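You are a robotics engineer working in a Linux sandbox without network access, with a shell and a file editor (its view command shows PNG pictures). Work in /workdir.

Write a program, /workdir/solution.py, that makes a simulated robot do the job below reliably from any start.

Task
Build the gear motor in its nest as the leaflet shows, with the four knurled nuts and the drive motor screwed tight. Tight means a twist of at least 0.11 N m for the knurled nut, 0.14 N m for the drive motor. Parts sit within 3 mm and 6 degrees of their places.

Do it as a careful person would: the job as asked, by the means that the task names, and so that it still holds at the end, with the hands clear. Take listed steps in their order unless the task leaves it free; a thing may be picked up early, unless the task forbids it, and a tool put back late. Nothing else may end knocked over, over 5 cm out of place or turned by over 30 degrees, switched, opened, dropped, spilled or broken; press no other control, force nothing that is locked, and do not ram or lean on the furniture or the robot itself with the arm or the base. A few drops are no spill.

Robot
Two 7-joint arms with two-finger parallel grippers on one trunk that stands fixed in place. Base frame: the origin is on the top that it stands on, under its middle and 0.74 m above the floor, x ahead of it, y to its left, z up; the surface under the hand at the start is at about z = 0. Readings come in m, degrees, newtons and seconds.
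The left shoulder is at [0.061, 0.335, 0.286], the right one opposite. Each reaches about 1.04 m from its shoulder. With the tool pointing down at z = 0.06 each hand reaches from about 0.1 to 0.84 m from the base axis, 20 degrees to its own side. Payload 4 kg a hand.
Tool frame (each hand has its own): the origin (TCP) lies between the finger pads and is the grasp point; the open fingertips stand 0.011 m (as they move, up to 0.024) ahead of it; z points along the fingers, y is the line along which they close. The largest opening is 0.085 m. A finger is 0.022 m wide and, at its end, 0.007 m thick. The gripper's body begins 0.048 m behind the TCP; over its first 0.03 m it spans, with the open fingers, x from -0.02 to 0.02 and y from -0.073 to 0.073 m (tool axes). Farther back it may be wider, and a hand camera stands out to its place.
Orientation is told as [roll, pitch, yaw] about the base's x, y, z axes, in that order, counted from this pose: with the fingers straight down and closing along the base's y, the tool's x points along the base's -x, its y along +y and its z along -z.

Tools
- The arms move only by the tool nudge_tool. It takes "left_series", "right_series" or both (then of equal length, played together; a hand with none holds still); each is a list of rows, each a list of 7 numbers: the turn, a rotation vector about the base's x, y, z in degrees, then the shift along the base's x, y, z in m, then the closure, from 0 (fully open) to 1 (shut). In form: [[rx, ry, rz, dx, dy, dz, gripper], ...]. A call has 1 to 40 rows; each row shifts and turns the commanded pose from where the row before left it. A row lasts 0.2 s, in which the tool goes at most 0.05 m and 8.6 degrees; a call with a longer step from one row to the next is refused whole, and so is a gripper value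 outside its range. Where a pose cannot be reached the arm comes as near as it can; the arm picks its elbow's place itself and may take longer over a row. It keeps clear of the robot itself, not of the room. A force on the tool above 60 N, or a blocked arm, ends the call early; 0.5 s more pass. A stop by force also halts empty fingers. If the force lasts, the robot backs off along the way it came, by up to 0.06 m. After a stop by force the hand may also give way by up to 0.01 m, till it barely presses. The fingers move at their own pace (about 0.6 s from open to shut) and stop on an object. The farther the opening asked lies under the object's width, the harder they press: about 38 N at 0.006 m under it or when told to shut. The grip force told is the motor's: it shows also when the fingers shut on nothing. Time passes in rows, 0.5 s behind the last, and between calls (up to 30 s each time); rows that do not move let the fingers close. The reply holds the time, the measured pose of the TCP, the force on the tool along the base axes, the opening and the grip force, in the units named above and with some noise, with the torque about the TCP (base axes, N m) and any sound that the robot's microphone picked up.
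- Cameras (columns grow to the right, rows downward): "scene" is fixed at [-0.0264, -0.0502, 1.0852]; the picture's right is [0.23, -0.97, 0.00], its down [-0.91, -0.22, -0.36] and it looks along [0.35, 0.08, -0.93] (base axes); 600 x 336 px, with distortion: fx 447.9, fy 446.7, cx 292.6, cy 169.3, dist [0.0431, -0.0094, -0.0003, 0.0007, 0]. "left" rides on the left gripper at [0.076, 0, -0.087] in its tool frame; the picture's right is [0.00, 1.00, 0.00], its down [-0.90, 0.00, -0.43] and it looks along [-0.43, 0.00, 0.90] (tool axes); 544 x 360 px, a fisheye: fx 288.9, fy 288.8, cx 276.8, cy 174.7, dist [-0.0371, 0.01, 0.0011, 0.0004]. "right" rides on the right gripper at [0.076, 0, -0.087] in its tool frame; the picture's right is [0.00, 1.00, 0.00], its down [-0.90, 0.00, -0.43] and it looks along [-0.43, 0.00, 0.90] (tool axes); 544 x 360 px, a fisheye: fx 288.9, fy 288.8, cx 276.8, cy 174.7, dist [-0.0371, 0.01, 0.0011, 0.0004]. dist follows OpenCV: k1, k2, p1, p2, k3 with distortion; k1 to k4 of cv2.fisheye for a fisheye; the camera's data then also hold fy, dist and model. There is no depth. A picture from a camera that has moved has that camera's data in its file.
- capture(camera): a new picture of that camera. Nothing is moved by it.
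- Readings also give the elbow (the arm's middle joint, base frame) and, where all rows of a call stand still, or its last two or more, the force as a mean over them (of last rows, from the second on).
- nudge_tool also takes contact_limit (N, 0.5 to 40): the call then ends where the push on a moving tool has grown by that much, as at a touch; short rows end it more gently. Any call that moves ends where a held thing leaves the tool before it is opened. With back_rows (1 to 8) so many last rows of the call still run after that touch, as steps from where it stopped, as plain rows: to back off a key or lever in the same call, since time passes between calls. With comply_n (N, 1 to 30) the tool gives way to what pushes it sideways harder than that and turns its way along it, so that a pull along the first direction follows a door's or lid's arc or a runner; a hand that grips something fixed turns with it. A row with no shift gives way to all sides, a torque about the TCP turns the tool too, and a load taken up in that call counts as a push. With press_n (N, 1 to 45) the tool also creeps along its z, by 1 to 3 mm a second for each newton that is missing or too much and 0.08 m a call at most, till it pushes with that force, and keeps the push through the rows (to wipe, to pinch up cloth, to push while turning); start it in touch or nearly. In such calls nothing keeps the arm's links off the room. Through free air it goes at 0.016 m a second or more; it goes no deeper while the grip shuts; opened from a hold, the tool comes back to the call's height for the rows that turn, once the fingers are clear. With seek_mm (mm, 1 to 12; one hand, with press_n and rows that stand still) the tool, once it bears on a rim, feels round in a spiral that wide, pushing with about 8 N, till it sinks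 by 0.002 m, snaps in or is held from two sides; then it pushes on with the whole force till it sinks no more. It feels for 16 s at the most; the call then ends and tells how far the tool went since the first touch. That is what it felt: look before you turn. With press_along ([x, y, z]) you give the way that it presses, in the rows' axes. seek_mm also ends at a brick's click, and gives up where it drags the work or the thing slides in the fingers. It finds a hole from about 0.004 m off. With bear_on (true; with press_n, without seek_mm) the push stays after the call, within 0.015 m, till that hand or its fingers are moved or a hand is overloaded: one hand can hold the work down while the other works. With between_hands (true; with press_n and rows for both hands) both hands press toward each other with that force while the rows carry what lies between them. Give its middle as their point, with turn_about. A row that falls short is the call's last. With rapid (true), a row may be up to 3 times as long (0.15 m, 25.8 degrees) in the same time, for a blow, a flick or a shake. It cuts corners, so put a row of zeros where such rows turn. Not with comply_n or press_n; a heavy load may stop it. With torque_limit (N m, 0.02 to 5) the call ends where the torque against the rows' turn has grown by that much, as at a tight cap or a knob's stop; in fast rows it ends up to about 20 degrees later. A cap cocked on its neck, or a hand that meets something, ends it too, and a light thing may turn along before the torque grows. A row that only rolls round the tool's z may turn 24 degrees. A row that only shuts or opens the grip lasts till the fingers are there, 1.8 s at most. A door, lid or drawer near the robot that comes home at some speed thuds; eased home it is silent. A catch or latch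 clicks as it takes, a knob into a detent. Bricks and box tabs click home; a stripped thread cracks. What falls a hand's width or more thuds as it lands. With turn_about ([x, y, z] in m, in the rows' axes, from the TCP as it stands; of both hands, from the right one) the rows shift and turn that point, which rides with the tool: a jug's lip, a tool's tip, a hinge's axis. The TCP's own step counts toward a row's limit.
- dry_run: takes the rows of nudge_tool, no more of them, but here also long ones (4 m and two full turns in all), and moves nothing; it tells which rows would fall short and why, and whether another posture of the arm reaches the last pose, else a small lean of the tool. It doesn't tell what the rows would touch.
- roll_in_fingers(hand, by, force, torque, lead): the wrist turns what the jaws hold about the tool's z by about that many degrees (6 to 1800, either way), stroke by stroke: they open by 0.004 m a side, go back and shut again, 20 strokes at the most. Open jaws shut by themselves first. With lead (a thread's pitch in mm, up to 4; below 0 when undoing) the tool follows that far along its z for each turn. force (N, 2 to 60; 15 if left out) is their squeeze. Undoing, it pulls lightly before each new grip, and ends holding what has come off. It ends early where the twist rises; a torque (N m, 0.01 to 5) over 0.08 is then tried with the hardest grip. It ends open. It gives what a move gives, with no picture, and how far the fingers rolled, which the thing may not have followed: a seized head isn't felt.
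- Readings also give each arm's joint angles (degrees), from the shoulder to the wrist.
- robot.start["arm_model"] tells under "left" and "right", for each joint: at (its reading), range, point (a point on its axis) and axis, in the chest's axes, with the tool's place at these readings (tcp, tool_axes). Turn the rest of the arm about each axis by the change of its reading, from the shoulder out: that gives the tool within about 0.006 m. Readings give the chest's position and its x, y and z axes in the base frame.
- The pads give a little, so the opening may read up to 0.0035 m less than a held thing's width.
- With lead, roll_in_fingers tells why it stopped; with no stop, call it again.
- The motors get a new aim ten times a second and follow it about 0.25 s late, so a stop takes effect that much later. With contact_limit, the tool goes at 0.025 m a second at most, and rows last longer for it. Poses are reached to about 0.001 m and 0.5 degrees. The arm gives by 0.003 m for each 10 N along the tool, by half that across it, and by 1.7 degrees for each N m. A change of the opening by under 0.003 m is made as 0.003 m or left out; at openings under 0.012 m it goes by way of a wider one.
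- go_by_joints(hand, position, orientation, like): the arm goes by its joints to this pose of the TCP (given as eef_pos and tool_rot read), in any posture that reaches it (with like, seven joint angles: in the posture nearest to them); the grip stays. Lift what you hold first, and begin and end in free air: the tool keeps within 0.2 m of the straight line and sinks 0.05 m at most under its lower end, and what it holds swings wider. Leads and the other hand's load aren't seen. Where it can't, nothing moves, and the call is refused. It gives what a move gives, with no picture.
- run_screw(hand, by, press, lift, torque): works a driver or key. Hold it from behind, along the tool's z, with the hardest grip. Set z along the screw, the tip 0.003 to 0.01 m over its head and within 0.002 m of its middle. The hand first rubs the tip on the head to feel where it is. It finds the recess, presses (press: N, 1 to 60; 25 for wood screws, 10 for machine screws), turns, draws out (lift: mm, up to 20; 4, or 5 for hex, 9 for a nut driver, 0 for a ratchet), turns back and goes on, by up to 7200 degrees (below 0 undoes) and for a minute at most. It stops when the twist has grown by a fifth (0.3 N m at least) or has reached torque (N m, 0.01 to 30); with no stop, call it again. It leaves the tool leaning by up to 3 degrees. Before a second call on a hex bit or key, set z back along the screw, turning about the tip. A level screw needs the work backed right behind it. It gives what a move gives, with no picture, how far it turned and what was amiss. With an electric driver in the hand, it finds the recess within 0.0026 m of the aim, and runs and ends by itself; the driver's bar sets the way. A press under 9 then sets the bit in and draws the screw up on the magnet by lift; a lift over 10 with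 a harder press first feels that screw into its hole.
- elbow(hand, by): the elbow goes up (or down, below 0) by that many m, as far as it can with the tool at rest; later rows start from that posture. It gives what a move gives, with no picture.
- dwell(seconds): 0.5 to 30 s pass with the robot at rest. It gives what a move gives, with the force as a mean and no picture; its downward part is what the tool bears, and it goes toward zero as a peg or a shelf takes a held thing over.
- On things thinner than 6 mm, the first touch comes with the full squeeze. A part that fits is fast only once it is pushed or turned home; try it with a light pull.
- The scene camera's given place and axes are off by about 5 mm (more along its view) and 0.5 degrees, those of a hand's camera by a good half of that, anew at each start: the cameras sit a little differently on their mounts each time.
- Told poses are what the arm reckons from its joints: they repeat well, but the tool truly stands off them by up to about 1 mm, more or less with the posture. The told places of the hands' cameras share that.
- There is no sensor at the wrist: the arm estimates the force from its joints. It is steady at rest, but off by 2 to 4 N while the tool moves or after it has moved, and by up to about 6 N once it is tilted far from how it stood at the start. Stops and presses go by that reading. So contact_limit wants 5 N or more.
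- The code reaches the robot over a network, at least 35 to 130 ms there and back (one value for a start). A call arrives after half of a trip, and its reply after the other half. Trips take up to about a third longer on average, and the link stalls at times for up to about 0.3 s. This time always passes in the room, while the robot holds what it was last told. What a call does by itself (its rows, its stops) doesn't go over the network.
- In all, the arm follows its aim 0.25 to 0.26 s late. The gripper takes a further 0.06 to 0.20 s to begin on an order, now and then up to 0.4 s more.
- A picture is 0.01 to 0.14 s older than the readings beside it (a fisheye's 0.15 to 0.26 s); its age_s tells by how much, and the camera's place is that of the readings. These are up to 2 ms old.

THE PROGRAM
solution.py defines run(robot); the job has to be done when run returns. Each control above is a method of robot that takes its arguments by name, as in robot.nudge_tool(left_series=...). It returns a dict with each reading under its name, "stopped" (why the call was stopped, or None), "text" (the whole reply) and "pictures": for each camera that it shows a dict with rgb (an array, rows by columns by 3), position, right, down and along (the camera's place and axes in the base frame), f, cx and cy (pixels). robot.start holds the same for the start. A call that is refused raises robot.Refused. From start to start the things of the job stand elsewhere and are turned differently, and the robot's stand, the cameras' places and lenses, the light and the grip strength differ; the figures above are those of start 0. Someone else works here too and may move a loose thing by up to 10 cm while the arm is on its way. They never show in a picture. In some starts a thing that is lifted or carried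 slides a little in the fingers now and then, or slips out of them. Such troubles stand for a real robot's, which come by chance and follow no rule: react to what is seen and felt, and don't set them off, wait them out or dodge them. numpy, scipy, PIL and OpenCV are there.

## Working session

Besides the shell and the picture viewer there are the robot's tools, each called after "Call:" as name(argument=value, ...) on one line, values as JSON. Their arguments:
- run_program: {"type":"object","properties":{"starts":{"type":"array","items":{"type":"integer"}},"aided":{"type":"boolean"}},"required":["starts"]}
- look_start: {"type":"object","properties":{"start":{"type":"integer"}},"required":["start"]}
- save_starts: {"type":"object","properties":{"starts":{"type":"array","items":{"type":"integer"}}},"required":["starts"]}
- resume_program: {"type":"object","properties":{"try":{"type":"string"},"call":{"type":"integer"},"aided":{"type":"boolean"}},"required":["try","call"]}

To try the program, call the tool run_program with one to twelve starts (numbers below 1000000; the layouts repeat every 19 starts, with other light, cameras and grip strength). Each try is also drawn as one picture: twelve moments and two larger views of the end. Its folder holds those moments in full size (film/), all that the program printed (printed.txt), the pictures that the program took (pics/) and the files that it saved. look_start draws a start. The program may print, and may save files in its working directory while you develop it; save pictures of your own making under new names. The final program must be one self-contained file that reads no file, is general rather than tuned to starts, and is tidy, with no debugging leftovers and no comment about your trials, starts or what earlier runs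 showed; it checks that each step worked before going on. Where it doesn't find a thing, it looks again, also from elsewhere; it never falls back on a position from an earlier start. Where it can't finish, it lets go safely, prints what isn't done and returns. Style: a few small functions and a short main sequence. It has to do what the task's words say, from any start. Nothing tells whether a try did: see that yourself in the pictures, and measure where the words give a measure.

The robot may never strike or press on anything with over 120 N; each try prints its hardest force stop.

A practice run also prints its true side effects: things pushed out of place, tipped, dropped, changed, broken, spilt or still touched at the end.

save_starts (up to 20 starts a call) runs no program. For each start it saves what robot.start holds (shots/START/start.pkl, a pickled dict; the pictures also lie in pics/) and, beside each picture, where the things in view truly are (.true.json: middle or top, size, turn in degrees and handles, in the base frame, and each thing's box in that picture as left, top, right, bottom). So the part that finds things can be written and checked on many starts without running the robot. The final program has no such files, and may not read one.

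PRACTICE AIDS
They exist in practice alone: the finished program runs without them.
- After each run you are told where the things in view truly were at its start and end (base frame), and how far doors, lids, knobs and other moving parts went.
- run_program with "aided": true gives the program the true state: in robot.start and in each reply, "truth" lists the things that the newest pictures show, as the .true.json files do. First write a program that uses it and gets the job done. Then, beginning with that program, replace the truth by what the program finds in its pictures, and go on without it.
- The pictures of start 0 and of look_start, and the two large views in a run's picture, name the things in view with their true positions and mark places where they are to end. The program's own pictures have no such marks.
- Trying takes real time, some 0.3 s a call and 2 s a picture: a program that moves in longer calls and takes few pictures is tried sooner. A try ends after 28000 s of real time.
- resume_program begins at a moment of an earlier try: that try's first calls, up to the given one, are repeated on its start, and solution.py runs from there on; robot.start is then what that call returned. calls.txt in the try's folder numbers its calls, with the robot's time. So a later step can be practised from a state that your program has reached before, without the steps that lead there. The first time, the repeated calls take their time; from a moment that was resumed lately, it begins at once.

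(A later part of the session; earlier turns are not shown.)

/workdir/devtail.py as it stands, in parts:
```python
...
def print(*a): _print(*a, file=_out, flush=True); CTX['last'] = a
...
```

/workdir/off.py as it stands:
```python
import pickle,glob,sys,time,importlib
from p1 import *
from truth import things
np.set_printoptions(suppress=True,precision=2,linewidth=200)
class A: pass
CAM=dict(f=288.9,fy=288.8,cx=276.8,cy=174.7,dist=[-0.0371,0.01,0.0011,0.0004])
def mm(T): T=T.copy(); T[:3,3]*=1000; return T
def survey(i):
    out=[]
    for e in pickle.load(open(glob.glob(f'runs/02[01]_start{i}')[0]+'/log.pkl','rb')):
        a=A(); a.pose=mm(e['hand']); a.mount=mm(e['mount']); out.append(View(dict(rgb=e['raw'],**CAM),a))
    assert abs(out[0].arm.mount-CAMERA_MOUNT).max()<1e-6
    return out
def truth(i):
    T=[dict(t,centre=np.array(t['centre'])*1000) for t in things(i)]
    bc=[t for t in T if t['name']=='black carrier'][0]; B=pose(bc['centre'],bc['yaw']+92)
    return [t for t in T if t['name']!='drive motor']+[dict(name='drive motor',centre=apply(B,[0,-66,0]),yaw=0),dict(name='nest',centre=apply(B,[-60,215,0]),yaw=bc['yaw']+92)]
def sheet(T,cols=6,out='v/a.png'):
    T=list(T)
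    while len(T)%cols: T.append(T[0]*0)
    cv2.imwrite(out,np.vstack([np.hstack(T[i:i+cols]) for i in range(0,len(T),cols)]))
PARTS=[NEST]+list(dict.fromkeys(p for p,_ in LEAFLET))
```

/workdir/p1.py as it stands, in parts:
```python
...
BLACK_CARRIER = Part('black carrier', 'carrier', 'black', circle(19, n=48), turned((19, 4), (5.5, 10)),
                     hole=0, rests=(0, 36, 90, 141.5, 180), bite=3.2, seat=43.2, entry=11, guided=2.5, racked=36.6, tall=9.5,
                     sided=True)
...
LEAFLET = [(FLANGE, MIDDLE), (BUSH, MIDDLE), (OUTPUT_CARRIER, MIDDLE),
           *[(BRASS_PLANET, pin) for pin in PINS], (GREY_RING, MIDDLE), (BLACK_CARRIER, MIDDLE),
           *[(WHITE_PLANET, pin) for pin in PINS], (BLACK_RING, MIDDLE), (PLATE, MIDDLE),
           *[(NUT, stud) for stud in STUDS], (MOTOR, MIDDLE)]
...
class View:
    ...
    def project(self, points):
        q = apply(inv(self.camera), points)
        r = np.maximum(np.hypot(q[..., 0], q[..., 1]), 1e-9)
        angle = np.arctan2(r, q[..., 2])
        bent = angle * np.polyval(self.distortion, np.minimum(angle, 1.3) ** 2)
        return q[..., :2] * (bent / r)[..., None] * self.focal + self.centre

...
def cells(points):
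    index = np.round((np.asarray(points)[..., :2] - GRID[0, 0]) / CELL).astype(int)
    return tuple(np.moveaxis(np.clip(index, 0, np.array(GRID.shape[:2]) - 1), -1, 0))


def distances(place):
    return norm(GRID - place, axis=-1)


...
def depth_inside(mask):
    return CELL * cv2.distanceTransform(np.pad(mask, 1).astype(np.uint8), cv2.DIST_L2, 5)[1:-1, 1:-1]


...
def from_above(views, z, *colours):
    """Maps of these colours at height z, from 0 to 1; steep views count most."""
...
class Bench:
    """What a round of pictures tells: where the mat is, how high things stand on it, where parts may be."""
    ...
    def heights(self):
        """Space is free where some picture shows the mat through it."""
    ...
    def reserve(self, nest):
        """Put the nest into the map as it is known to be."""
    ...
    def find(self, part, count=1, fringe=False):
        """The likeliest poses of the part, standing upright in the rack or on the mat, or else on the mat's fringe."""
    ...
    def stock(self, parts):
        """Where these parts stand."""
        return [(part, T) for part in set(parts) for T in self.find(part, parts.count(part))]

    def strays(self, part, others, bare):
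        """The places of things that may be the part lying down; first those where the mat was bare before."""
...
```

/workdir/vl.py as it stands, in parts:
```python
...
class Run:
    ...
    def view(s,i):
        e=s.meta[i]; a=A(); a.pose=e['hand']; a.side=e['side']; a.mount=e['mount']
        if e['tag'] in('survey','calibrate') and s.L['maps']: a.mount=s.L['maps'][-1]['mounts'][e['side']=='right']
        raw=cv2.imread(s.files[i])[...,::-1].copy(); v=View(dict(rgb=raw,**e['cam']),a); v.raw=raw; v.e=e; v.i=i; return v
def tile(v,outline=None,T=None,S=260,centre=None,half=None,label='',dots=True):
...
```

Call:
run_program(starts=[0,2,3,6,7,8,9,10,12,16,17,33], aided=true)

```text
start 0: the program ran to its end; ended at 793 s after 462 calls; force stops 0; side effects: none; picture: runs/039_start0/film.png
truly, at the start (base frame, m): output flange middle [0.24, 0.224, 0.036], turned -173.0 degrees; bronze bush middle [0.384, 0.192, 0.009], turned 31.0 degrees; output carrier middle [0.249, 0.065, 0.027], turned -43.0 degrees; black carrier middle [0.4, -0.215, 0.049], turned -92.0 degrees; brass planet gear middle [0.378, 0.245, 0.005], turned 144.0 degrees; brass planet gear middle [0.32, -0.141, 0.005], turned 169.0 degrees; brass planet gear middle [0.25, 0.136, 0.005], turned -12.0 degrees; white planet gear middle [0.38, 0.078, 0.005], turned -46.0 degrees; white planet gear middle [0.353, -0.272, 0.005], turned 84.0 degrees; white planet gear middle [0.188, -0.28, 0.005], turned -100.0 degrees; grey ring gear middle [0.305, 0.426, 0.012], turned -25.0 degrees; black ring gear middle [0.247, -0.348, 0.008], turned -36.0 degrees; motor plate middle [0.505, -0.27, 0.006], turned -43.0 degrees; knurled nut middle [0.36, -0.456, 0.007], turned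 -91.0 degrees; knurled nut middle [0.415, -0.09, 0.007], turned -4.0 degrees; knurled nut middle [0.182, -0.158, 0.007], turned -150.0 degrees
truly, at the end (base frame, m): output flange middle [0.34, 0.0, 0.068], turned -90.0 degrees; bronze bush middle [0.34, 0.0, 0.045], turned 1.0 degrees; output carrier middle [0.249, 0.065, 0.027], turned -43.0 degrees; black carrier middle [0.441, 0.16, 0.012], turned -74.0 degrees; brass planet gear middle [0.378, 0.245, 0.005], turned 144.0 degrees; brass planet gear middle [0.32, -0.141, 0.005], turned 169.0 degrees; brass planet gear middle [0.25, 0.136, 0.005], turned -12.0 degrees; white planet gear middle [0.38, 0.078, 0.005], turned -46.0 degrees; white planet gear middle [0.353, -0.272, 0.005], turned 84.0 degrees; white planet gear middle [0.188, -0.28, 0.005], turned -100.0 degrees; grey ring gear middle [0.305, 0.426, 0.012], turned -25.0 degrees; black ring gear middle [0.247, -0.348, 0.008], turned -36.0 degrees; motor plate middle [0.505, -0.27, 0.006], turned -43.0 degrees; knurled nut middle [0.36, -0.456, 0.007], turned -91.0 degrees; knurled nut middle [0.415, -0.09, 0.007], turned -4.0 degrees; knurled nut middle [0.182, -0.158, 0.007], turned -150.0 degrees

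start 2: the program ran to its end; ended at 739 s after 431 calls; force stops 0; side effects: none; picture: runs/039_start2/film.png
truly, at the start (base frame, m): output flange middle [0.443, 0.362, 0.036], turned -162.0 degrees; bronze bush middle [0.231, 0.4, 0.009], turned 116.0 degrees; output carrier middle [0.115, -0.157, 0.027], turned -15.0 degrees; black carrier middle [0.4, -0.115, 0.049], turned -92.0 degrees; brass planet gear middle [0.165, 0.162, 0.005], turned 28.0 degrees; brass planet gear middle [0.231, 0.103, 0.005], turned -94.0 degrees; brass planet gear middle [0.377, 0.379, 0.005], turned -59.0 degrees; white planet gear middle [0.223, 0.283, 0.005], turned 49.0 degrees; white planet gear middle [0.505, 0.062, 0.005], turned -41.0 degrees; white planet gear middle [0.217, -0.243, 0.005], turned 85.0 degrees; grey ring gear middle [0.466, 0.176, 0.012], turned -58.0 degrees; black ring gear middle [0.254, -0.116, 0.008], turned -170.0 degrees; motor plate middle [0.487, -0.123, 0.006], turned 86.0 degrees; knurled nut middle [0.361, -0.25, 0.007], turned 151.0 degrees; knurled nut middle [0.36, 0.004, 0.007], turned 50.0 degrees; knurled nut middle [0.279, -0.209, 0.007], turned -80.0 degrees
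truly, at the end (base frame, m): output flange middle [0.34, 0.1, 0.068], turned -179.0 degrees; bronze bush middle [0.341, 0.1, 0.045], turned 125.0 degrees; output carrier middle [0.115, -0.157, 0.027], turned -15.0 degrees; black carrier middle [0.4, -0.115, 0.049], turned -92.0 degrees; brass planet gear middle [0.165, 0.162, 0.005], turned 28.0 degrees; brass planet gear middle [0.231, 0.103, 0.005], turned -94.0 degrees; brass planet gear middle [0.377, 0.379, 0.005], turned -59.0 degrees; white planet gear middle [0.223, 0.283, 0.005], turned 49.0 degrees; white planet gear middle [0.505, 0.062, 0.005], turned -41.0 degrees; white planet gear middle [0.217, -0.243, 0.005], turned 85.0 degrees; grey ring gear middle [0.466, 0.176, 0.012], turned -58.0 degrees; black ring gear middle [0.254, -0.116, 0.008], turned -170.0 degrees; motor plate middle [0.487, -0.123, 0.006], turned 86.0 degrees; knurled nut middle [0.361, -0.25, 0.007], turned 151.0 degrees; knurled nut middle [0.36, 0.004, 0.007], turned 50.0 degrees; knurled nut middle [0.279, -0.209, 0.007], turned -80.0 degrees

start 3: the program ran to its end; ended at 1046 s after 714 calls; force stops 0; side effects: none; picture: runs/039_start3/film.png
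truly, at the start (base frame, m): output flange middle [0.117, 0.23, 0.036], turned 84.0 degrees; bronze bush middle [0.518, 0.223, 0.009], turned -24.0 degrees; output carrier middle [0.236, 0.115, 0.027], turned -115.0 degrees; black carrier middle [0.4, -0.015, 0.049], turned -92.0 degrees; brass planet gear middle [0.186, 0.191, 0.005], turned 132.0 degrees; brass planet gear middle [0.281, 0.25, 0.005], turned 156.0 degrees; brass planet gear middle [0.202, 0.443, 0.005], turned 34.0 degrees; white planet gear middle [0.148, 0.022, 0.005], turned -85.0 degrees; white planet gear middle [0.348, 0.089, 0.005], turned -169.0 degrees; white planet gear middle [0.31, -0.008, 0.005], turned 66.0 degrees; grey ring gear middle [0.455, 0.32, 0.012], turned -86.0 degrees; black ring gear middle [0.274, -0.249, 0.008], turned 96.0 degrees; motor plate middle [0.356, -0.172, 0.006], turned -161.0 degrees; knurled nut middle [0.493, -0.186, 0.007], turned 164.0 degrees; knurled nut middle [0.068, -0.086, 0.007], turned -18.0 degrees; knurled nut middle [0.186, 0.1, 0.007], turned -80.0 degrees
truly, at the end (base frame, m): output flange middle [0.34, 0.2, 0.068], turned -91.0 degrees; bronze bush middle [0.34, 0.2, 0.045], turned 43.0 degrees; output carrier middle [0.236, 0.115, 0.027], turned -115.0 degrees; black carrier middle [0.484, 0.203, 0.019], turned -151.0 degrees; brass planet gear middle [0.186, 0.191, 0.005], turned 132.0 degrees; brass planet gear middle [0.281, 0.25, 0.005], turned 156.0 degrees; brass planet gear middle [0.202, 0.443, 0.005], turned 34.0 degrees; white planet gear middle [0.148, 0.022, 0.005], turned -85.0 degrees; white planet gear middle [0.348, 0.089, 0.005], turned -169.0 degrees; white planet gear middle [0.31, -0.008, 0.005], turned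 66.0 degrees; grey ring gear middle [0.455, 0.32, 0.012], turned -86.0 degrees; black ring gear middle [0.274, -0.249, 0.008], turned 96.0 degrees; motor plate middle [0.356, -0.172, 0.006], turned -161.0 degrees; knurled nut middle [0.493, -0.186, 0.007], turned 164.0 degrees; knurled nut middle [0.186, 0.1, 0.007], turned -80.0 degrees; knurled nut middle [0.167, -0.031, 0.007], turned 136.0 degrees

start 6: the program ran to its end; ended at 711 s after 423 calls; force stops 0; side effects: none; picture: runs/039_start6/film.png
truly, at the start (base frame, m): output flange middle [0.156, 0.299, 0.036], turned 94.0 degrees; bronze bush middle [0.201, 0.412, 0.009], turned 66.0 degrees; output carrier middle [0.164, -0.08, 0.027], turned 60.0 degrees; black carrier middle [0.35, -0.165, 0.049], turned -92.0 degrees; brass planet gear middle [0.406, 0.224, 0.005], turned -38.0 degrees; brass planet gear middle [0.381, 0.098, 0.005], turned 49.0 degrees; brass planet gear middle [0.012, 0.075, 0.005], turned 5.0 degrees; white planet gear middle [0.233, -0.339, 0.005], turned -39.0 degrees; white planet gear middle [0.399, 0.161, 0.005], turned 33.0 degrees; white planet gear middle [0.435, -0.285, 0.005], turned -39.0 degrees; grey ring gear middle [0.248, 0.151, 0.012], turned -84.0 degrees; black ring gear middle [0.166, -0.436, 0.008], turned 32.0 degrees; motor plate middle [0.129, 0.058, 0.006], turned 78.0 degrees; knurled nut middle [0.442, -0.183, 0.007], turned 22.0 degrees; knurled nut middle [0.426, -0.112, 0.007], turned -110.0 degrees; knurled nut middle [0.245, -0.229, 0.007], turned 128.0 degrees
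truly, at the end (base frame, m): output flange middle [0.29, 0.051, 0.068], turned 90.0 degrees; bronze bush middle [0.29, 0.051, 0.045], turned 8.0 degrees; output carrier middle [0.164, -0.08, 0.027], turned 60.0 degrees; black carrier middle [0.35, -0.165, 0.049], turned -92.0 degrees; brass planet gear middle [0.406, 0.224, 0.005], turned -38.0 degrees; brass planet gear middle [0.381, 0.098, 0.005], turned 49.0 degrees; brass planet gear middle [0.012, 0.075, 0.005], turned 5.0 degrees; white planet gear middle [0.233, -0.339, 0.005], turned -39.0 degrees; white planet gear middle [0.399, 0.161, 0.005], turned 33.0 degrees; white planet gear middle [0.435, -0.285, 0.005], turned -39.0 degrees; grey ring gear middle [0.248, 0.151, 0.012], turned -84.0 degrees; black ring gear middle [0.166, -0.436, 0.008], turned 32.0 degrees; motor plate middle [0.129, 0.058, 0.006], turned 78.0 degrees; knurled nut middle [0.442, -0.183, 0.007], turned 22.0 degrees; knurled nut middle [0.26, -0.1, 0.007], turned -99.0 degrees; knurled nut middle [0.245, -0.229, 0.007], turned 128.0 degrees

start 7: the program ran to its end; ended at 714 s after 419 calls; force stops 0; side effects: none; picture: runs/039_start7/film.png
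truly, at the start (base frame, m): output flange middle [0.301, 0.429, 0.036], turned -61.0 degrees; bronze bush middle [0.254, 0.241, 0.009], turned -171.0 degrees; output carrier middle [0.23, 0.078, 0.027], turned -12.0 degrees; black carrier middle [0.4, -0.115, 0.049], turned -92.0 degrees; brass planet gear middle [0.31, 0.173, 0.005], turned 73.0 degrees; brass planet gear middle [0.203, 0.232, 0.005], turned -81.0 degrees; brass planet gear middle [0.398, 0.193, 0.005], turned 47.0 degrees; white planet gear middle [0.056, -0.224, 0.005], turned -78.0 degrees; white planet gear middle [0.245, -0.426, 0.005], turned -102.0 degrees; white planet gear middle [0.47, -0.047, 0.005], turned -160.0 degrees; grey ring gear middle [0.25, 0.303, 0.012], turned -78.0 degrees; black ring gear middle [0.303, -0.061, 0.008], turned -28.0 degrees; motor plate middle [0.147, 0.066, 0.006], turned -83.0 degrees; knurled nut middle [0.49, -0.279, 0.007], turned -43.0 degrees; knurled nut middle [0.271, -0.196, 0.007], turned -159.0 degrees; knurled nut middle [0.258, -0.249, 0.007], turned -37.0 degrees
truly, at the end (base frame, m): output flange middle [0.34, 0.1, 0.068], turned 0.0 degrees; bronze bush middle [0.34, 0.1, 0.045], turned 166.0 degrees; output carrier middle [0.23, 0.078, 0.027], turned -12.0 degrees; black carrier middle [0.465, 0.302, 0.019], turned -79.0 degrees; brass planet gear middle [0.31, 0.173, 0.005], turned 73.0 degrees; brass planet gear middle [0.203, 0.232, 0.005], turned -81.0 degrees; brass planet gear middle [0.398, 0.193, 0.005], turned 47.0 degrees; white planet gear middle [0.056, -0.224, 0.005], turned -78.0 degrees; white planet gear middle [0.245, -0.426, 0.005], turned -102.0 degrees; white planet gear middle [0.47, -0.047, 0.005], turned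 -160.0 degrees; grey ring gear middle [0.25, 0.303, 0.012], turned -78.0 degrees; black ring gear middle [0.303, -0.061, 0.008], turned -28.0 degrees; motor plate middle [0.147, 0.066, 0.006], turned -83.0 degrees; knurled nut middle [0.49, -0.279, 0.007], turned -43.0 degrees; knurled nut middle [0.271, -0.196, 0.007], turned -159.0 degrees; knurled nut middle [0.258, -0.249, 0.007], turned -37.0 degrees

start 8: the program ran to its end; ended at 890 s after 556 calls; force stops 0; side effects: none; picture: runs/039_start8/film.png
truly, at the start (base frame, m): output flange middle [0.183, -0.248, 0.036], turned 105.0 degrees; bronze bush middle [0.409, -0.252, 0.009], turned 178.0 degrees; output carrier middle [0.768, -0.018, 0.027], turned -175.0 degrees; black carrier middle [0.665, 0.05, 0.049], turned -2.0 degrees; brass planet gear middle [0.356, -0.014, 0.005], turned 47.0 degrees; brass planet gear middle [0.299, 0.008, 0.005], turned -112.0 degrees; brass planet gear middle [0.345, -0.08, 0.005], turned 24.0 degrees; white planet gear middle [0.751, -0.082, 0.005], turned -106.0 degrees; white planet gear middle [0.546, 0.104, 0.005], turned -70.0 degrees; white planet gear middle [0.885, -0.124, 0.005], turned 146.0 degrees; grey ring gear middle [0.393, -0.137, 0.012], turned 9.0 degrees; black ring gear middle [0.509, -0.096, 0.008], turned 177.0 degrees; motor plate middle [0.671, -0.097, 0.006], turned -8.0 degrees; knurled nut middle [0.867, -0.217, 0.007], turned 39.0 degrees; knurled nut middle [0.651, 0.11, 0.007], turned -49.0 degrees; knurled nut middle [0.652, -0.199, 0.007], turned 83.0 degrees
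truly, at the end (base frame, m): output flange middle [0.45, -0.01, 0.068], turned 1.0 degrees; bronze bush middle [0.451, -0.009, 0.045], turned 175.0 degrees; output carrier middle [0.768, -0.018, 0.027], turned -175.0 degrees; black carrier middle [0.281, 0.1, 0.012], turned -45.0 degrees; brass planet gear middle [0.356, -0.014, 0.005], turned 47.0 degrees; brass planet gear middle [0.299, 0.008, 0.005], turned -112.0 degrees; brass planet gear middle [0.345, -0.08, 0.005], turned 24.0 degrees; white planet gear middle [0.751, -0.082, 0.005], turned -106.0 degrees; white planet gear middle [0.546, 0.104, 0.005], turned -70.0 degrees; white planet gear middle [0.885, -0.124, 0.005], turned 146.0 degrees; grey ring gear middle [0.393, -0.137, 0.012], turned 9.0 degrees; black ring gear middle [0.509, -0.096, 0.008], turned 177.0 degrees; motor plate middle [0.671, -0.097, 0.006], turned -8.0 degrees; knurled nut middle [0.867, -0.217, 0.007], turned 39.0 degrees; knurled nut middle [0.651, 0.11, 0.007], turned -49.0 degrees; knurled nut middle [0.652, -0.199, 0.007], turned 83.0 degrees
bronze bush: what lies there does not look like it; trying again

start 9: the program ran to its end; ended at 661 s after 396 calls; force stops 0; side effects: none; picture: runs/039_start9/film.png
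truly, at the start (base frame, m): output flange middle [0.361, 0.378, 0.036], turned -66.0 degrees; bronze bush middle [0.268, 0.415, 0.009], turned 78.0 degrees; output carrier middle [0.248, -0.305, 0.027], turned 3.0 degrees; black carrier middle [0.4, -0.115, 0.049], turned -92.0 degrees; brass planet gear middle [0.514, 0.295, 0.005], turned 116.0 degrees; brass planet gear middle [0.22, 0.232, 0.005], turned 53.0 degrees; brass planet gear middle [0.207, 0.342, 0.005], turned -74.0 degrees; white planet gear middle [0.373, -0.359, 0.005], turned -103.0 degrees; white planet gear middle [0.215, 0.132, 0.005], turned 125.0 degrees; white planet gear middle [0.526, 0.029, 0.005], turned 44.0 degrees; grey ring gear middle [0.489, 0.168, 0.012], turned 103.0 degrees; black ring gear middle [0.382, 0.239, 0.008], turned 37.0 degrees; motor plate middle [0.435, 0.054, 0.006], turned -119.0 degrees; knurled nut middle [0.185, -0.101, 0.007], turned -125.0 degrees; knurled nut middle [0.458, -0.228, 0.007], turned -109.0 degrees; knurled nut middle [0.332, -0.113, 0.007], turned -34.0 degrees
truly, at the end (base frame, m): output flange middle [0.34, 0.1, 0.068], turned -90.0 degrees; bronze bush middle [0.34, 0.099, 0.045], turned 122.0 degrees; output carrier middle [0.248, -0.305, 0.027], turned 3.0 degrees; black carrier middle [0.4, -0.115, 0.049], turned -92.0 degrees; brass planet gear middle [0.514, 0.295, 0.005], turned 116.0 degrees; brass planet gear middle [0.22, 0.232, 0.005], turned 53.0 degrees; brass planet gear middle [0.207, 0.342, 0.005], turned -74.0 degrees; white planet gear middle [0.373, -0.359, 0.005], turned -103.0 degrees; white planet gear middle [0.215, 0.132, 0.005], turned 125.0 degrees; white planet gear middle [0.526, 0.029, 0.005],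 turned 44.0 degrees; grey ring gear middle [0.489, 0.168, 0.012], turned 103.0 degrees; black ring gear middle [0.382, 0.239, 0.008], turned 37.0 degrees; motor plate middle [0.435, 0.054, 0.006], turned -119.0 degrees; knurled nut middle [0.185, -0.101, 0.007], turned -125.0 degrees; knurled nut middle [0.458, -0.228, 0.007], turned -109.0 degrees; knurled nut middle [0.2, 0.04, 0.007], turned -78.0 degrees

start 10: the program ran to its end; ended at 656 s after 382 calls; force stops 0; side effects: none; picture: runs/039_start10/film.png
truly, at the start (base frame, m): output flange middle [0.351, 0.262, 0.036], turned 103.0 degrees; bronze bush middle [0.16, 0.074, 0.009], turned 158.0 degrees; output carrier middle [0.38, -0.045, 0.035], turned -79.0 degrees; black carrier middle [0.4, -0.215, 0.049], turned -92.0 degrees; brass planet gear middle [0.084, 0.213, 0.005], turned 80.0 degrees; brass planet gear middle [0.567, 0.232, 0.005], turned -106.0 degrees; brass planet gear middle [0.233, 0.307, 0.005], turned -118.0 degrees; white planet gear middle [0.267, -0.202, 0.005], turned -10.0 degrees; white planet gear middle [0.368, -0.465, 0.005], turned -22.0 degrees; white planet gear middle [0.301, -0.151, 0.005], turned -37.0 degrees; grey ring gear middle [0.343, 0.169, 0.012], turned 9.0 degrees; black ring gear middle [0.268, -0.405, 0.008], turned -98.0 degrees; motor plate middle [0.215, -0.126, 0.006], turned -143.0 degrees; knurled nut middle [0.356, -0.251, 0.007], turned 119.0 degrees; knurled nut middle [0.251, -0.241, 0.007], turned 151.0 degrees; knurled nut middle [0.196, -0.34, 0.007], turned 45.0 degrees
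truly, at the end (base frame, m): output flange middle [0.341, 0.001, 0.068], turned 0.0 degrees; bronze bush middle [0.341, 0.0, 0.045], turned 160.0 degrees; output carrier middle [0.38, -0.045, 0.035], turned -79.0 degrees; black carrier middle [0.4, -0.215, 0.049], turned -92.0 degrees; brass planet gear middle [0.084, 0.213, 0.005], turned 80.0 degrees; brass planet gear middle [0.567, 0.232, 0.005], turned -106.0 degrees; brass planet gear middle [0.233, 0.307, 0.005], turned -118.0 degrees; white planet gear middle [0.267, -0.202, 0.005], turned -10.0 degrees; white planet gear middle [0.368, -0.465, 0.005], turned -22.0 degrees; white planet gear middle [0.301, -0.151, 0.005], turned -37.0 degrees; grey ring gear middle [0.343, 0.169, 0.012], turned 9.0 degrees; black ring gear middle [0.268, -0.405, 0.008], turned -98.0 degrees; motor plate middle [0.215, -0.126, 0.006], turned -143.0 degrees; knurled nut middle [0.356, -0.251, 0.007], turned 119.0 degrees; knurled nut middle [0.2, 0.02, 0.007], turned -98.0 degrees; knurled nut middle [0.196, -0.34, 0.007], turned 45.0 degrees

start 12: the program ran to its end; ended at 641 s after 404 calls; force stops 0; side effects: none; picture: runs/039_start12/film.png
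truly, at the start (base frame, m): output flange middle [0.177, 0.317, 0.036], turned -101.0 degrees; bronze bush middle [0.416, 0.165, 0.009], turned 144.0 degrees; output carrier middle [0.264, 0.018, 0.027], turned -16.0 degrees; black carrier middle [0.35, -0.065, 0.049], turned -92.0 degrees; brass planet gear middle [0.299, 0.253, 0.005], turned -68.0 degrees; brass planet gear middle [0.254, 0.319, 0.005], turned -138.0 degrees; brass planet gear middle [0.169, 0.207, 0.005], turned 131.0 degrees; white planet gear middle [0.468, -0.071, 0.005], turned -77.0 degrees; white planet gear middle [0.167, -0.091, 0.005], turned 80.0 degrees; white planet gear middle [0.369, 0.117, 0.005], turned -57.0 degrees; grey ring gear middle [0.425, 0.411, 0.012], turned 16.0 degrees; black ring gear middle [0.084, 0.118, 0.008], turned -7.0 degrees; motor plate middle [0.551, -0.151, 0.006], turned -158.0 degrees; knurled nut middle [0.125, 0.043, 0.007], turned 21.0 degrees; knurled nut middle [0.231, 0.09, 0.007], turned -63.0 degrees; knurled nut middle [0.295, -0.209, 0.007], turned -165.0 degrees
truly, at the end (base frame, m): output flange middle [0.29, 0.15, 0.068], turned 90.0 degrees; bronze bush middle [0.291, 0.15, 0.045], turned -126.0 degrees; output carrier middle [0.264, 0.018, 0.027], turned -16.0 degrees; black carrier middle [0.42, 0.18, 0.012], turned -73.0 degrees; brass planet gear middle [0.299, 0.253, 0.005], turned -68.0 degrees; brass planet gear middle [0.254, 0.319, 0.005], turned -138.0 degrees; brass planet gear middle [0.169, 0.207, 0.005], turned 131.0 degrees; white planet gear middle [0.468, -0.071, 0.005], turned -77.0 degrees; white planet gear middle [0.167, -0.091, 0.005], turned 80.0 degrees; white planet gear middle [0.369, 0.117, 0.005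], turned -57.0 degrees; grey ring gear middle [0.425, 0.411, 0.012], turned 16.0 degrees; black ring gear middle [0.084, 0.118, 0.008], turned -7.0 degrees; motor plate middle [0.551, -0.151, 0.006], turned -158.0 degrees; knurled nut middle [0.125, 0.043, 0.007], turned 21.0 degrees; knurled nut middle [0.231, 0.09, 0.007], turned -63.0 degrees; knurled nut middle [0.295, -0.209, 0.007], turned -165.0 degrees

start 16: the program ran to its end; ended at 464 s after 285 calls; force stops 0; side effects: none; picture: runs/039_start16/film.png
truly, at the start (base frame, m): output flange middle [0.35, 0.113, 0.036], turned -152.0 degrees; bronze bush middle [0.307, 0.509, 0.009], turned -109.0 degrees; output carrier middle [0.115, 0.122, 0.027], turned -97.0 degrees; black carrier middle [0.3, -0.065, 0.049], turned -92.0 degrees; brass planet gear middle [0.381, 0.304, 0.005], turned 6.0 degrees; brass planet gear middle [0.374, 0.179, 0.005], turned 12.0 degrees; brass planet gear middle [0.131, 0.355, 0.005], turned -165.0 degrees; white planet gear middle [0.291, 0.324, 0.005], turned -109.0 degrees; white planet gear middle [0.226, -0.274, 0.005], turned 79.0 degrees; white planet gear middle [0.1, -0.055, 0.005], turned -138.0 degrees; grey ring gear middle [0.404, 0.446, 0.012], turned 27.0 degrees; black ring gear middle [0.18, 0.054, 0.008], turned -6.0 degrees; motor plate middle [0.346, -0.263, 0.006], turned 179.0 degrees; knurled nut middle [0.351, -0.144, 0.007], turned 76.0 degrees; knurled nut middle [0.352, 0.018, 0.007], turned -105.0 degrees; knurled nut middle [0.215, -0.221, 0.007], turned -158.0 degrees
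truly, at the end (base frame, m): output flange middle [0.24, 0.15, 0.068], turned -91.0 degrees; bronze bush middle [0.24, 0.149, 0.045], turned 61.0 degrees; output carrier middle [0.115, 0.122, 0.027], turned -97.0 degrees; black carrier middle [0.201, -0.061, 0.012], turned -71.0 degrees; brass planet gear middle [0.381, 0.304, 0.005], turned 6.0 degrees; brass planet gear middle [0.374, 0.179, 0.005], turned 12.0 degrees; brass planet gear middle [0.131, 0.355, 0.005], turned -165.0 degrees; white planet gear middle [0.291, 0.324, 0.005], turned -109.0 degrees; white planet gear middle [0.226, -0.274, 0.005], turned 79.0 degrees; white planet gear middle [0.1, -0.055, 0.005], turned -138.0 degrees; grey ring gear middle [0.404, 0.446, 0.012], turned 27.0 degrees; black ring gear middle [0.18, 0.054, 0.008], turned -6.0 degrees; motor plate middle [0.346, -0.263, 0.006], turned 179.0 degrees; knurled nut middle [0.351, -0.144, 0.007], turned 76.0 degrees; knurled nut middle [0.352, 0.018, 0.007], turned -105.0 degrees; knurled nut middle [0.215, -0.221, 0.007], turned -158.0 degrees

start 17: the program ran to its end; ended at 691 s after 406 calls; force stops 0; side effects: none; picture: runs/039_start17/film.png
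truly, at the start (base frame, m): output flange middle [0.26, 0.097, 0.036], turned 0.0 degrees; bronze bush middle [0.131, 0.415, 0.009], turned 107.0 degrees; output carrier middle [0.073, -0.141, 0.027], turned -118.0 degrees; black carrier middle [0.4, -0.115, 0.049], turned -92.0 degrees; brass planet gear middle [0.127, 0.195, 0.005], turned 180.0 degrees; brass planet gear middle [0.248, 0.409, 0.005], turned -48.0 degrees; brass planet gear middle [0.205, 0.226, 0.005], turned -116.0 degrees; white planet gear middle [0.24, 0.189, 0.005], turned -157.0 degrees; white planet gear middle [0.45, -0.087, 0.005], turned -175.0 degrees; white planet gear middle [0.164, -0.3, 0.005], turned -27.0 degrees; grey ring gear middle [0.343, 0.393, 0.012], turned 132.0 degrees; black ring gear middle [0.461, 0.116, 0.008], turned 179.0 degrees; motor plate middle [0.127, 0.058, 0.006], turned 136.0 degrees; knurled nut middle [0.513, -0.133, 0.007], turned 43.0 degrees; knurled nut middle [0.312, -0.215, 0.007], turned -145.0 degrees; knurled nut middle [0.128, -0.18, 0.007], turned -102.0 degrees
truly, at the end (base frame, m): output flange middle [0.34, 0.1, 0.068], turned -180.0 degrees; bronze bush middle [0.34, 0.1, 0.045], turned 74.0 degrees; output carrier middle [0.073, -0.141, 0.027], turned -118.0 degrees; black carrier middle [0.4, -0.115, 0.049], turned -92.0 degrees; brass planet gear middle [0.127, 0.195, 0.005], turned 180.0 degrees; brass planet gear middle [0.248, 0.409, 0.005], turned -48.0 degrees; brass planet gear middle [0.205, 0.226, 0.005], turned -116.0 degrees; white planet gear middle [0.24, 0.189, 0.005], turned -157.0 degrees; white planet gear middle [0.45, -0.087, 0.005], turned -175.0 degrees; white planet gear middle [0.164, -0.3, 0.005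], turned -27.0 degrees; grey ring gear middle [0.343, 0.393, 0.012], turned 132.0 degrees; black ring gear middle [0.461, 0.116, 0.008], turned 179.0 degrees; motor plate middle [0.127, 0.058, 0.006], turned 136.0 degrees; knurled nut middle [0.359, 0.26, 0.007], turned -155.0 degrees; knurled nut middle [0.312, -0.215, 0.007], turned -145.0 degrees; knurled nut middle [0.128, -0.18, 0.007], turned -102.0 degrees

start 33: the program ran to its end; ended at 3460 s after 1732 calls; force stops 0; side effects: none; picture: runs/039_start33/film.png
truly, at the start (base frame, m): output flange middle [0.404, 0.23, 0.036], turned -129.0 degrees; bronze bush middle [0.298, 0.012, 0.009], turned 73.0 degrees; output carrier middle [0.192, 0.004, 0.027], turned 142.0 degrees; black carrier middle [0.4, -0.115, 0.049], turned -92.0 degrees; brass planet gear middle [0.208, 0.423, 0.005], turned -146.0 degrees; brass planet gear middle [0.216, 0.162, 0.005], turned 8.0 degrees; brass planet gear middle [0.386, 0.433, 0.005], turned 31.0 degrees; white planet gear middle [0.261, 0.14, 0.005], turned 101.0 degrees; white planet gear middle [0.35, -0.185, 0.005], turned -158.0 degrees; white planet gear middle [0.309, -0.078, 0.005], turned 51.0 degrees; grey ring gear middle [0.492, 0.131, 0.012], turned -21.0 degrees; black ring gear middle [0.497, -0.307, 0.008], turned -67.0 degrees; motor plate middle [0.205, -0.21, 0.006], turned -170.0 degrees; knurled nut middle [0.418, -0.369, 0.007], turned 57.0 degrees; knurled nut middle [0.249, -0.086, 0.007], turned 96.0 degrees; knurled nut middle [0.477, -0.224, 0.007], turned 83.0 degrees
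truly, at the end (base frame, m): output flange middle [0.331, 0.182, 0.032], turned -62.0 degrees; bronze bush middle [0.298, 0.012, 0.009], turned 73.0 degrees; output carrier middle [0.192, 0.004, 0.027], turned 142.0 degrees; black carrier middle [0.4, -0.115, 0.049], turned -92.0 degrees; brass planet gear middle [0.208, 0.423, 0.005], turned -146.0 degrees; brass planet gear middle [0.216, 0.162, 0.005], turned 8.0 degrees; brass planet gear middle [0.386, 0.433, 0.005], turned 31.0 degrees; white planet gear middle [0.261, 0.14, 0.005], turned 101.0 degrees; white planet gear middle [0.35, -0.185, 0.005], turned -158.0 degrees; white planet gear middle [0.309, -0.078, 0.005], turned 51.0 degrees; grey ring gear middle [0.492, 0.131, 0.012], turned -21.0 degrees; black ring gear middle [0.497, -0.307, 0.008], turned -67.0 degrees; motor plate middle [0.205, -0.21, 0.006], turned -170.0 degrees; knurled nut middle [0.36, 0.32, 0.007], turned 174.0 degrees; knurled nut middle [0.249, -0.086, 0.007], turned 96.0 degrees; knurled nut middle [0.477, -0.224, 0.007], turned 83.0 degrees
output flange: it was not found; trying again
```

```bash
cd /workdir; for d in runs/039_*; do echo "#### $d"; sed -n '/== bronze bush/,$p' $d/log.txt | grep -E '==|FETCHED|RETRY|TROUBLE|UPSIDE|make_out|TRUE [^h]|set down|Trace|Error|end real|touch|FAIL' | cut -c1-130 | head -32; done | grep -v 'start33' | head -170
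```

```text
#### runs/039_start0
  294 == bronze bush real 314
  350    touch -0.16
  369 == black carrier drop real 398
  407    RETRY dropped
  517    TROUBLE ['search', 'sight'] what lies there does not look like it
  526    TROUBLE ['search', 'sight'] what lies there does not look like it
  526    TROUBLE ['search', 'plan'] no hand reaches it
  526    TROUBLE ['search', 'plan'] no hand reaches it
  551    make_out v76 q0.71 [237.02  -3.07] [237.64  -3.39  14.  ] y-0.0 cpu 3
  565    UPSIDE DOWN
  630    make_out v81 q0.51 [440. 160.] [444.28 159.7   19.  ] y-75.2 t90.0 cpu 4
  630    TRUE black carrier [444. 161.  18.] 90
  630   set down [444.28 159.7   19.  ] y-75.2 t90.0
  705    make_out v84 q0.49 [440. 160.] [440.6  157.79  14.56] y-75.9 t36.0 cpu 3
  705    TRUE black carrier [440. 159.  12.] 32
  705   set down [440.6  157.79  14.56] y-75.9 t36.0
  747   set down [440. 160.  14.] y-75.0
  774    FETCHED
  787   set down [440. 160.  14.] y-45.0
  793 end real 798 MB 269
#### runs/039_start10
  301 == bronze bush real 346
  369    touch -0.30
  388 == knurled nut drop real 452
  412    RETRY dropped
  530    TROUBLE ['search', 'sight'] what lies there does not look like it
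  540    TROUBLE ['search', 'sight'] it is not where it was seen
  573    make_out v75 q0.69 [518.88 141.55] [519.53 147.89   7.5 ] y80.1 t90.0 cpu 1
  573    TRUE knurled nut [518. 141.   7.] 90
  614   set down [200.  20.  14.] y135.0
  637    FETCHED
  650   set down [200.  20.  14.] y120.0
  656 end real 721 MB 271
#### runs/039_start12
  315 == bronze bush real 346
  372    touch -0.07
  391 == black carrier drop real 435
  422    RETRY dropped
  525    TROUBLE ['search', 'sight'] what lies there does not look like it
  533    TROUBLE ['search', 'sight'] what lies there does not look like it
  552    make_out v74 q0.61 [353.72 322.71] [353.47 322.59  14.  ] y-0.0 cpu 4
  552    TRUE black carrier [354. 323.  12.] 0
  602   set down [420. 180.  14.] y-60.0
  619    FETCHED
  632   set down [420. 180.  14.] y-45.0
  641 end real 695 MB 264
#### runs/039_start16
  276 == bronze bush real 317
  339    press 12 1.5 [ 0.75 -0.77 41.62] y88.1 [-2.4 -1.   7.7] ['the left tool went since the first touch: [0.0004, -0.0009, -0.
  356    touch -0.50
  375 == black carrier drop real 442
  409    TROUBLE ['go'] the left hand did not get where it was sent
  409    RETRY the left hand did not get where it was sent
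  431   set down [200. -60.  14.] y75.0
  445    FETCHED
  458   set down [200. -60.  14.] y75.0
  464 end real 528 MB 263
#### runs/039_start17
  275 == bronze bush real 330
  312   set down [360. 260.  18.] y165.0
  370    press 12 1.5 [ 2.08  0.5  43.34] y179.2 t0.6 [2.  0.6 8.3] ['the left tool went since the first touch: [0.0021, 0.0008, -
  382    touch 11.53
  411    press 12 1.5 [ 2.48  1.1  39.34] y88.8 [-1.8 -1.4  6. ] ['the left tool went since the first touch: [0.0019, 0.0009, -0.0
  427    touch -0.07
  446 == knurled nut drop real 555
  472    RETRY dropped
  591    TROUBLE ['search', 'sight'] what lies there does not look like it
  610    make_out v74 q0.67 [ 257.09 -148.37] [ 261.79 -144.71    7.5 ] y34.7 t90.0 cpu 1
  610    TRUE knurled nut [ 256. -149.    7.] 90
  657   set down [360. 260.  14.] y45.0
  674    FETCHED
  686   set down [360. 260.  14.] y165.0
  691 end real 801 MB 267
#### runs/039_start2
  305 == bronze bush real 326
  344   set down [360. 260.  18.] y165.0
  409    touch 11.24
  438    press 12 1.5 [ 0.6   0.01 39.85] y89.4 [-1.2 -0.3  7.9] ['the left tool went since the first touch: [0.0008, 0.0006, -0.0
  456    touch -0.16
  476 == knurled nut drop real 540
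  519    RETRY dropped
  633    TROUBLE ['search', 'sight'] what lies there does not look like it
  653    make_out v74 q0.66 [330.96 232.71] [333.18 237.99   7.5 ] y55.0 t90.0 cpu 1
  702   set down [440. 300.  14.] y45.0
  718    FETCHED
  733   set down [220.   0.  14.] y120.0
  739 end real 802 MB 271
#### runs/039_start3
  515 == bronze bush real 581
  563   set down [360. 400.  18.] y105.0
  608    press 12 1.5 [-0.77  0.8  44.45] y178.7 [ 3.  -1.8  9.3] ['the left tool went since the first touch: [-0.0025, 0.0, -0.00
  625    touch -0.36
  644 == black carrier drop real 744
  672    RETRY dropped
  772    TROUBLE ['search', 'sight'] what lies there does not look like it
  780    TROUBLE ['search', 'sight'] what lies there does not look like it
  780    TROUBLE ['search', 'plan'] no hand reaches it
  780    TROUBLE ['search', 'plan'] no hand reaches it
  796    make_out v78 q0.86 [407.62 371.99] [407.31 371.78  14.  ] y-0.0 cpu 3
  796    TRUE black carrier [407. 372.  12.] 180
  808    UPSIDE DOWN
  868    make_out v83 q0.47 [480. 200.] [483.26 200.29  19.  ] y-60.3 t90.0 cpu 3
  868    TRUE black carrier [482. 202.  19.] 90
  868   set down [483.26 200.29  19.  ] y-60.3 t90.0
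  887    TROUBLE ['set_down', 'go'] the left hand did not get where it was sent
  887    RETRY the left hand did not get where it was sent
  987    TROUBLE ['search', 'sight'] what lies there does not look like it
  996    TROUBLE ['search', 'sight'] what lies there does not look like it
  996    TROUBLE ['search', 'plan'] no hand reaches it
  996    TROUBLE ['search', 'plan'] no hand reaches it
 1014    make_out v106 q0.37 [576. 262.] [583.84 263.65  14.56] y-68.4 t36.0 cpu 3
 1038    TROUBLE ['pick', 'grasp'] the fingers did not get hold of it
 1038    RETRY the fingers did not get hold of it
 1046 end real 1129 MB 260
#### runs/039_start6
  326 == bronze bush real 364
  369    TROUBLE ['set_down', 'go_to_rest', 'go'] the left hand did not get where it was sent
  375   set down [ 260. -100.   18.] y75.0
  430    press 12 1.5 [-0.33  1.92 47.04] y-89.4 [-0.3 -2.3 11.2] ['the right tool went since the first touch: [-0.0018, 0.0019, -
  448    touch -0.17
  467 == knurled nut drop real 526
  493    RETRY dropped
  605    TROUBLE ['search', 'sight'] what lies there does not look like it
  630    make_out v76 q0.66 [297.34 311.72] [296.7  305.74   7.5 ] y-89.8 t90.0 cpu 1
  630    TRUE knurled nut [297. 313.   7.] 90
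  675   set down [ 260. -100.   14.] y-45.0
  694    FETCHED
  706   set down [ 260. -100.   14.] y-135.0
  711 end real 781 MB 271
#### runs/039_start7
  278 == bronze bush real 333
  349    touch -0.36
  368 == black carrier drop real 440
  412    RETRY dropped
  526    TROUBLE ['search', 'sight'] what lies there does not look like it
  526    TROUBLE ['search', 'plan'] no hand reaches it
  526    TROUBLE ['search', 'plan'] no hand reaches it
  526    TROUBLE ['search', 'plan'] no hand reaches it
  550    make_out v74 q0.31 [ 396. -178.] [ 400.43 -185.6    14.56] y5.9 t36.0 cpu 3
  550    TRUE drive motor [ 400. -181.   56.] 0
  550    TROUBLE ['search', 'examine'] what lies there does not look like it
  550    TROUBLE ['search'] it was not found
  550    RETRY it was not found
  670    TROUBLE ['search', 'sight'] what lies there does not look like it
  685    TROUBLE ['search', 'sight'] what lies there does not look like it
  685    TROUBLE ['search', 'plan'] no hand reaches it
  685    TROUBLE ['search', 'plan'] no hand reaches it
  704    make_out v99 q0.27 [ 396. -180.] [ 400.66 -185.47   14.56] y-17.3 t36.0 cpu 3
  704    TRUE drive motor [ 400. -181.   56.] 0
  704    TROUBLE ['search', 'examine'] what lies there does not look like it
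  704    TROUBLE ['search'] it was not found
  704    RETRY it was not found
  714 end real 810 MB 273
#### runs/039_start8
  318 == bronze bush real 352
  335    TROUBLE ['pick', 'sight'] what lies there does not look like it
  509    touch -0.06
  527 == black carrier drop real 608
  571    RETRY dropped
  674    TROUBLE ['search', 'sight'] what lies there does not look like it
  674    TROUBLE ['search', 'plan'] no hand reaches it
  690    make_out v98 q0.76 [377.98  62.48] [377.09  61.97  14.  ] y-0.0 cpu 3
  690    TRUE black carrier [378.  62.  12.] 180
  700    UPSIDE DOWN
  761    make_out v103 q0.53 [280. 100.] [277.65  96.91  19.  ] y179.5 t90.0 cpu 3
  761    TRUE black carrier [280.  97.  19.] 90
  761   set down [277.65  96.91  19.  ] y179.5 t90.0
  816    make_out v106 q0.68 [280. 100.] [278.57  99.02  14.56] y-177.7 t36.0 cpu 3
  816    TRUE black carrier [281.  99.  12.] 32
```

```bash
cd /workdir && sed -n '/== output flange/,$p' runs/039_start33/log.txt | cut -c1-150 | head -60
```

```text
  201 == output flange real 233
  201   plan [404. 230.  16.] y-40.1 left tw-24 t-0 direct room 10.0 m122 
  218    fit sight v34 q0.97 d [0.17 0.16 0.  ] y0.1 z16.0
  220    fit sight v35 q0.95 d [ 0.06 -0.03  0.81] y0.1 z16.8
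  233   picked w56.0 f 39.0 [ -0.21   0.   -10.45] y-180.0
  234    STOP ['add', 'insert', 'go', 'call'] stopped in row 7 (left hand): the held thing left the tool; the commanded pose is now the measured one
  234    SOUND heard: thud
  234    TROUBLE ['insert', 'go'] the left hand did not get where it was sent
output flange: the left hand did not get where it was sent; trying again
  252    touch -5.36
  342 survey 18
  360   plan [496. 130.  16.] y-22.9 left tw-125 t-15 RESTAGE room 10.0 m197 
  370    fit sight v54 q0.43 d [-0.29 -0.17  0.  ] y0.9 z16.0
  373    fit sight v55 q0.34 d [0.82 0.18 1.62] y0.3 z17.6
  373    TROUBLE ['search', 'sight'] what lies there does not look like it
  382   plan [ 494. -306.   16.] y-65.8 right tw21 t-0 direct room 10.0 m167 
  386    fit sight v56 q0.33 d [-0.4   0.29  0.  ] y-1.1 z16.0
  388    fit sight v57 q0.31 d [-0.19  0.04  0.  ] y-0.3 z16.0
  388    TROUBLE ['search', 'sight'] what lies there does not look like it
  388    TROUBLE ['search', 'plan'] no hand reaches it
  388    strays [[ 345.17  195.31]
 [  -6.16 -385.4 ]]
  406    make_out v60 q0.28 [345.17 195.31] [351.25 191.02  28.  ] y-153.6 t89.9 cpu 5
  406    TRUE output flange [331. 182.  32.] 83
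  406    TROUBLE ['search', 'examine'] what lies there does not look like it
  406    TROUBLE ['search', 'examine'] no hand reaches it
  447    make_out v63 q0.21 [496. 130.] [504.6  128.46  55.  ] y67.4 t180.0 cpu 4
  447    TRUE grey ring gear [492. 131.  12.] 0
  447    TROUBLE ['search', 'examine'] what lies there does not look like it
  447    TROUBLE ['search'] it was not found
output flange: it was not found; trying again
  479    touch -5.63
  568 survey 18
  586   plan [494. 130.  16.] y-22.8 left tw-125 t-15 RESTAGE room 10.0 m196 
  596    fit sight v82 q0.44 d [-0.13 -0.3   0.  ] y0.6 z16.0
  599    fit sight v83 q0.39 d [0.47 0.01 2.05] y0.5 z18.1
  599    TROUBLE ['search', 'sight'] what lies there does not look like it
  608   plan [ 494. -306.   16.] y-65.8 right tw21 t-0 direct room 10.0 m167 
  612    fit sight v84 q0.29 d [-0.07  1.16  0.  ] y-1.4 z16.0
  614    fit sight v85 q0.27 d [-0.05  0.18 -0.03] y-0.0 z16.0
  614    TROUBLE ['search', 'sight'] what lies there does not look like it
  614    TROUBLE ['search', 'plan'] no hand reaches it
  614    strays [[ 345.77  195.22]
 [  -6.02 -385.82]]
  632    make_out v88 q0.28 [345.77 195.22] [351.12 190.94  28.  ] y-154.2 t89.9 cpu 5
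  632    TRUE output flange [331. 182.  32.] 83
  632    TROUBLE ['search', 'examine'] what lies there does not look like it
  632    TROUBLE ['search', 'examine'] no hand reaches it
  674    make_out v91 q0.22 [494. 130.] [502.26 129.93  55.  ] y22.7 t180.0 cpu 5
  674    TRUE grey ring gear [492. 131.  12.] 0
  674    TROUBLE ['search', 'examine'] what lies there does not look like it
  674    TROUBLE ['search'] it was not found
output flange: it was not found; trying again
  701    touch -3.93
  790 survey 18
  807   plan [496. 130.  16.] y-22.9 left tw-125 t-15 RESTAGE room 10.0 m197 
  816    fit sight v110 q0.47 d [ 0.  -0.2  0. ] y0.4 z16.0
  819    fit sight v111 q0.34 d [0.66 0.18 1.13] y1.0 z17.1
  819    TROUBLE ['search', 'sight'] what lies there does not look like it
  828   plan [ 494. -306.   16.] y-65.8 right tw21 t-0 direct room 10.0 m167 
```

```bash
cd /workdir && cat > t_s.py <<'E'
from vl import *
ts=[]
for name,p,part in (('039_start7',(465,302),BLACK_CARRIER),('039_start3',(484,203),BLACK_CARRIER)):
    r=Run(name); M=r.L['maps']
    def bench(m):
        b=Bench([r.view(i) for i in m['views']]); b.reserve(M[-1]['nests'][0]); return b
    b0=bench(M[1]); b=bench(M[-1])
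    p=np.array(p); c=cells(p)
    wanted=[x for x,_ in LEAFLET][2:]
    print([(x.name,T[:2,3]) for x,T in b.stock(wanted) if norm(T[:2,3]-p)<80])
    print(b.strays(part,wanted,b0.mat), [T[:2,3] for T in b.find(part,2)])
    colour,mat=from_above(b.views,10,part.colour,'mat')
    near=distances(p)<30
    print('things',((mat<0.3)&near).sum()*4/38**2,((mat<0.5)&near).sum()*4/38**2,'colour',colour[(mat<0.3)&near].mean(),'h',b.heights[near].max(),'bare',depth_inside(b0.mat)[c])
    for m in (mat,colour,b.heights/100,b0.mat*1.):
        ts.append(cv2.cvtColor(cv2.resize(np.clip(m[c[0]-40:c[0]+40,c[1]-40:c[1]+40]*255,0,255).astype(np.uint8),(200,200)),cv2.COLOR_GRAY2BGR))
    k=0
    for v in b.views:
        u=v.project(np.array([*p,7]))
        if 20<u[0]<520 and 20<u[1]<220 and k<4: ts.append(tile(v,centre=[*p,7],half=50,S=200)); k+=1
sheet(ts,8)
E
python t_s.py; sed -n '/868 /,/ 987 /p' runs/039_start3/log.txt | cut -c1-170 | head -20
```

```text
[]
[] [array([ 396., -180.]), array([562., -20.])]
things 0.1772853185595568 0.296398891966759 colour 0.7074238 h 0.0 bare 78.0
[]
[] [array([576., 262.]), array([328., 146.])]
things 0.14127423822714683 0.2631578947368421 colour 0.68591756 h 0.0 bare 28.775196
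  868    make_out v83 q0.47 [480. 200.] [483.26 200.29  19.  ] y-60.3 t90.0 cpu 3
  868    TRUE black carrier [482. 202.  19.] 90
  868   set down [483.26 200.29  19.  ] y-60.3 t90.0
  868   plan [483.26 200.29  19.  ] y-60.3 t90.0 left tw-43 t-0 RESTAGE room 8.0 m205 
  886   picked w37.2 f 21.6 [ -2.09   0.   -18.75] y-180.0 t90.0
  887    STOP ['test', 'set_down', 'go', 'call'] stopped in row 5 (left hand): the held thing left the tool; the commanded pose is now the measured one
  887    TROUBLE ['set_down', 'go'] the left hand did not get where it was sent
  887    RETRY the left hand did not get where it was sent
  966 survey 16
  980   plan [576.  262.   50.6] y-0.0 left tw-22 t-0 direct room -34.299014377751625 m110 
  984    fit sight v100 q0.42 d [-1.23  0.55  0.  ] y-0.0 z50.6
  987    fit sight v101 q0.30 d [-0.01  0.17  0.02] y-0.0 z50.6
```

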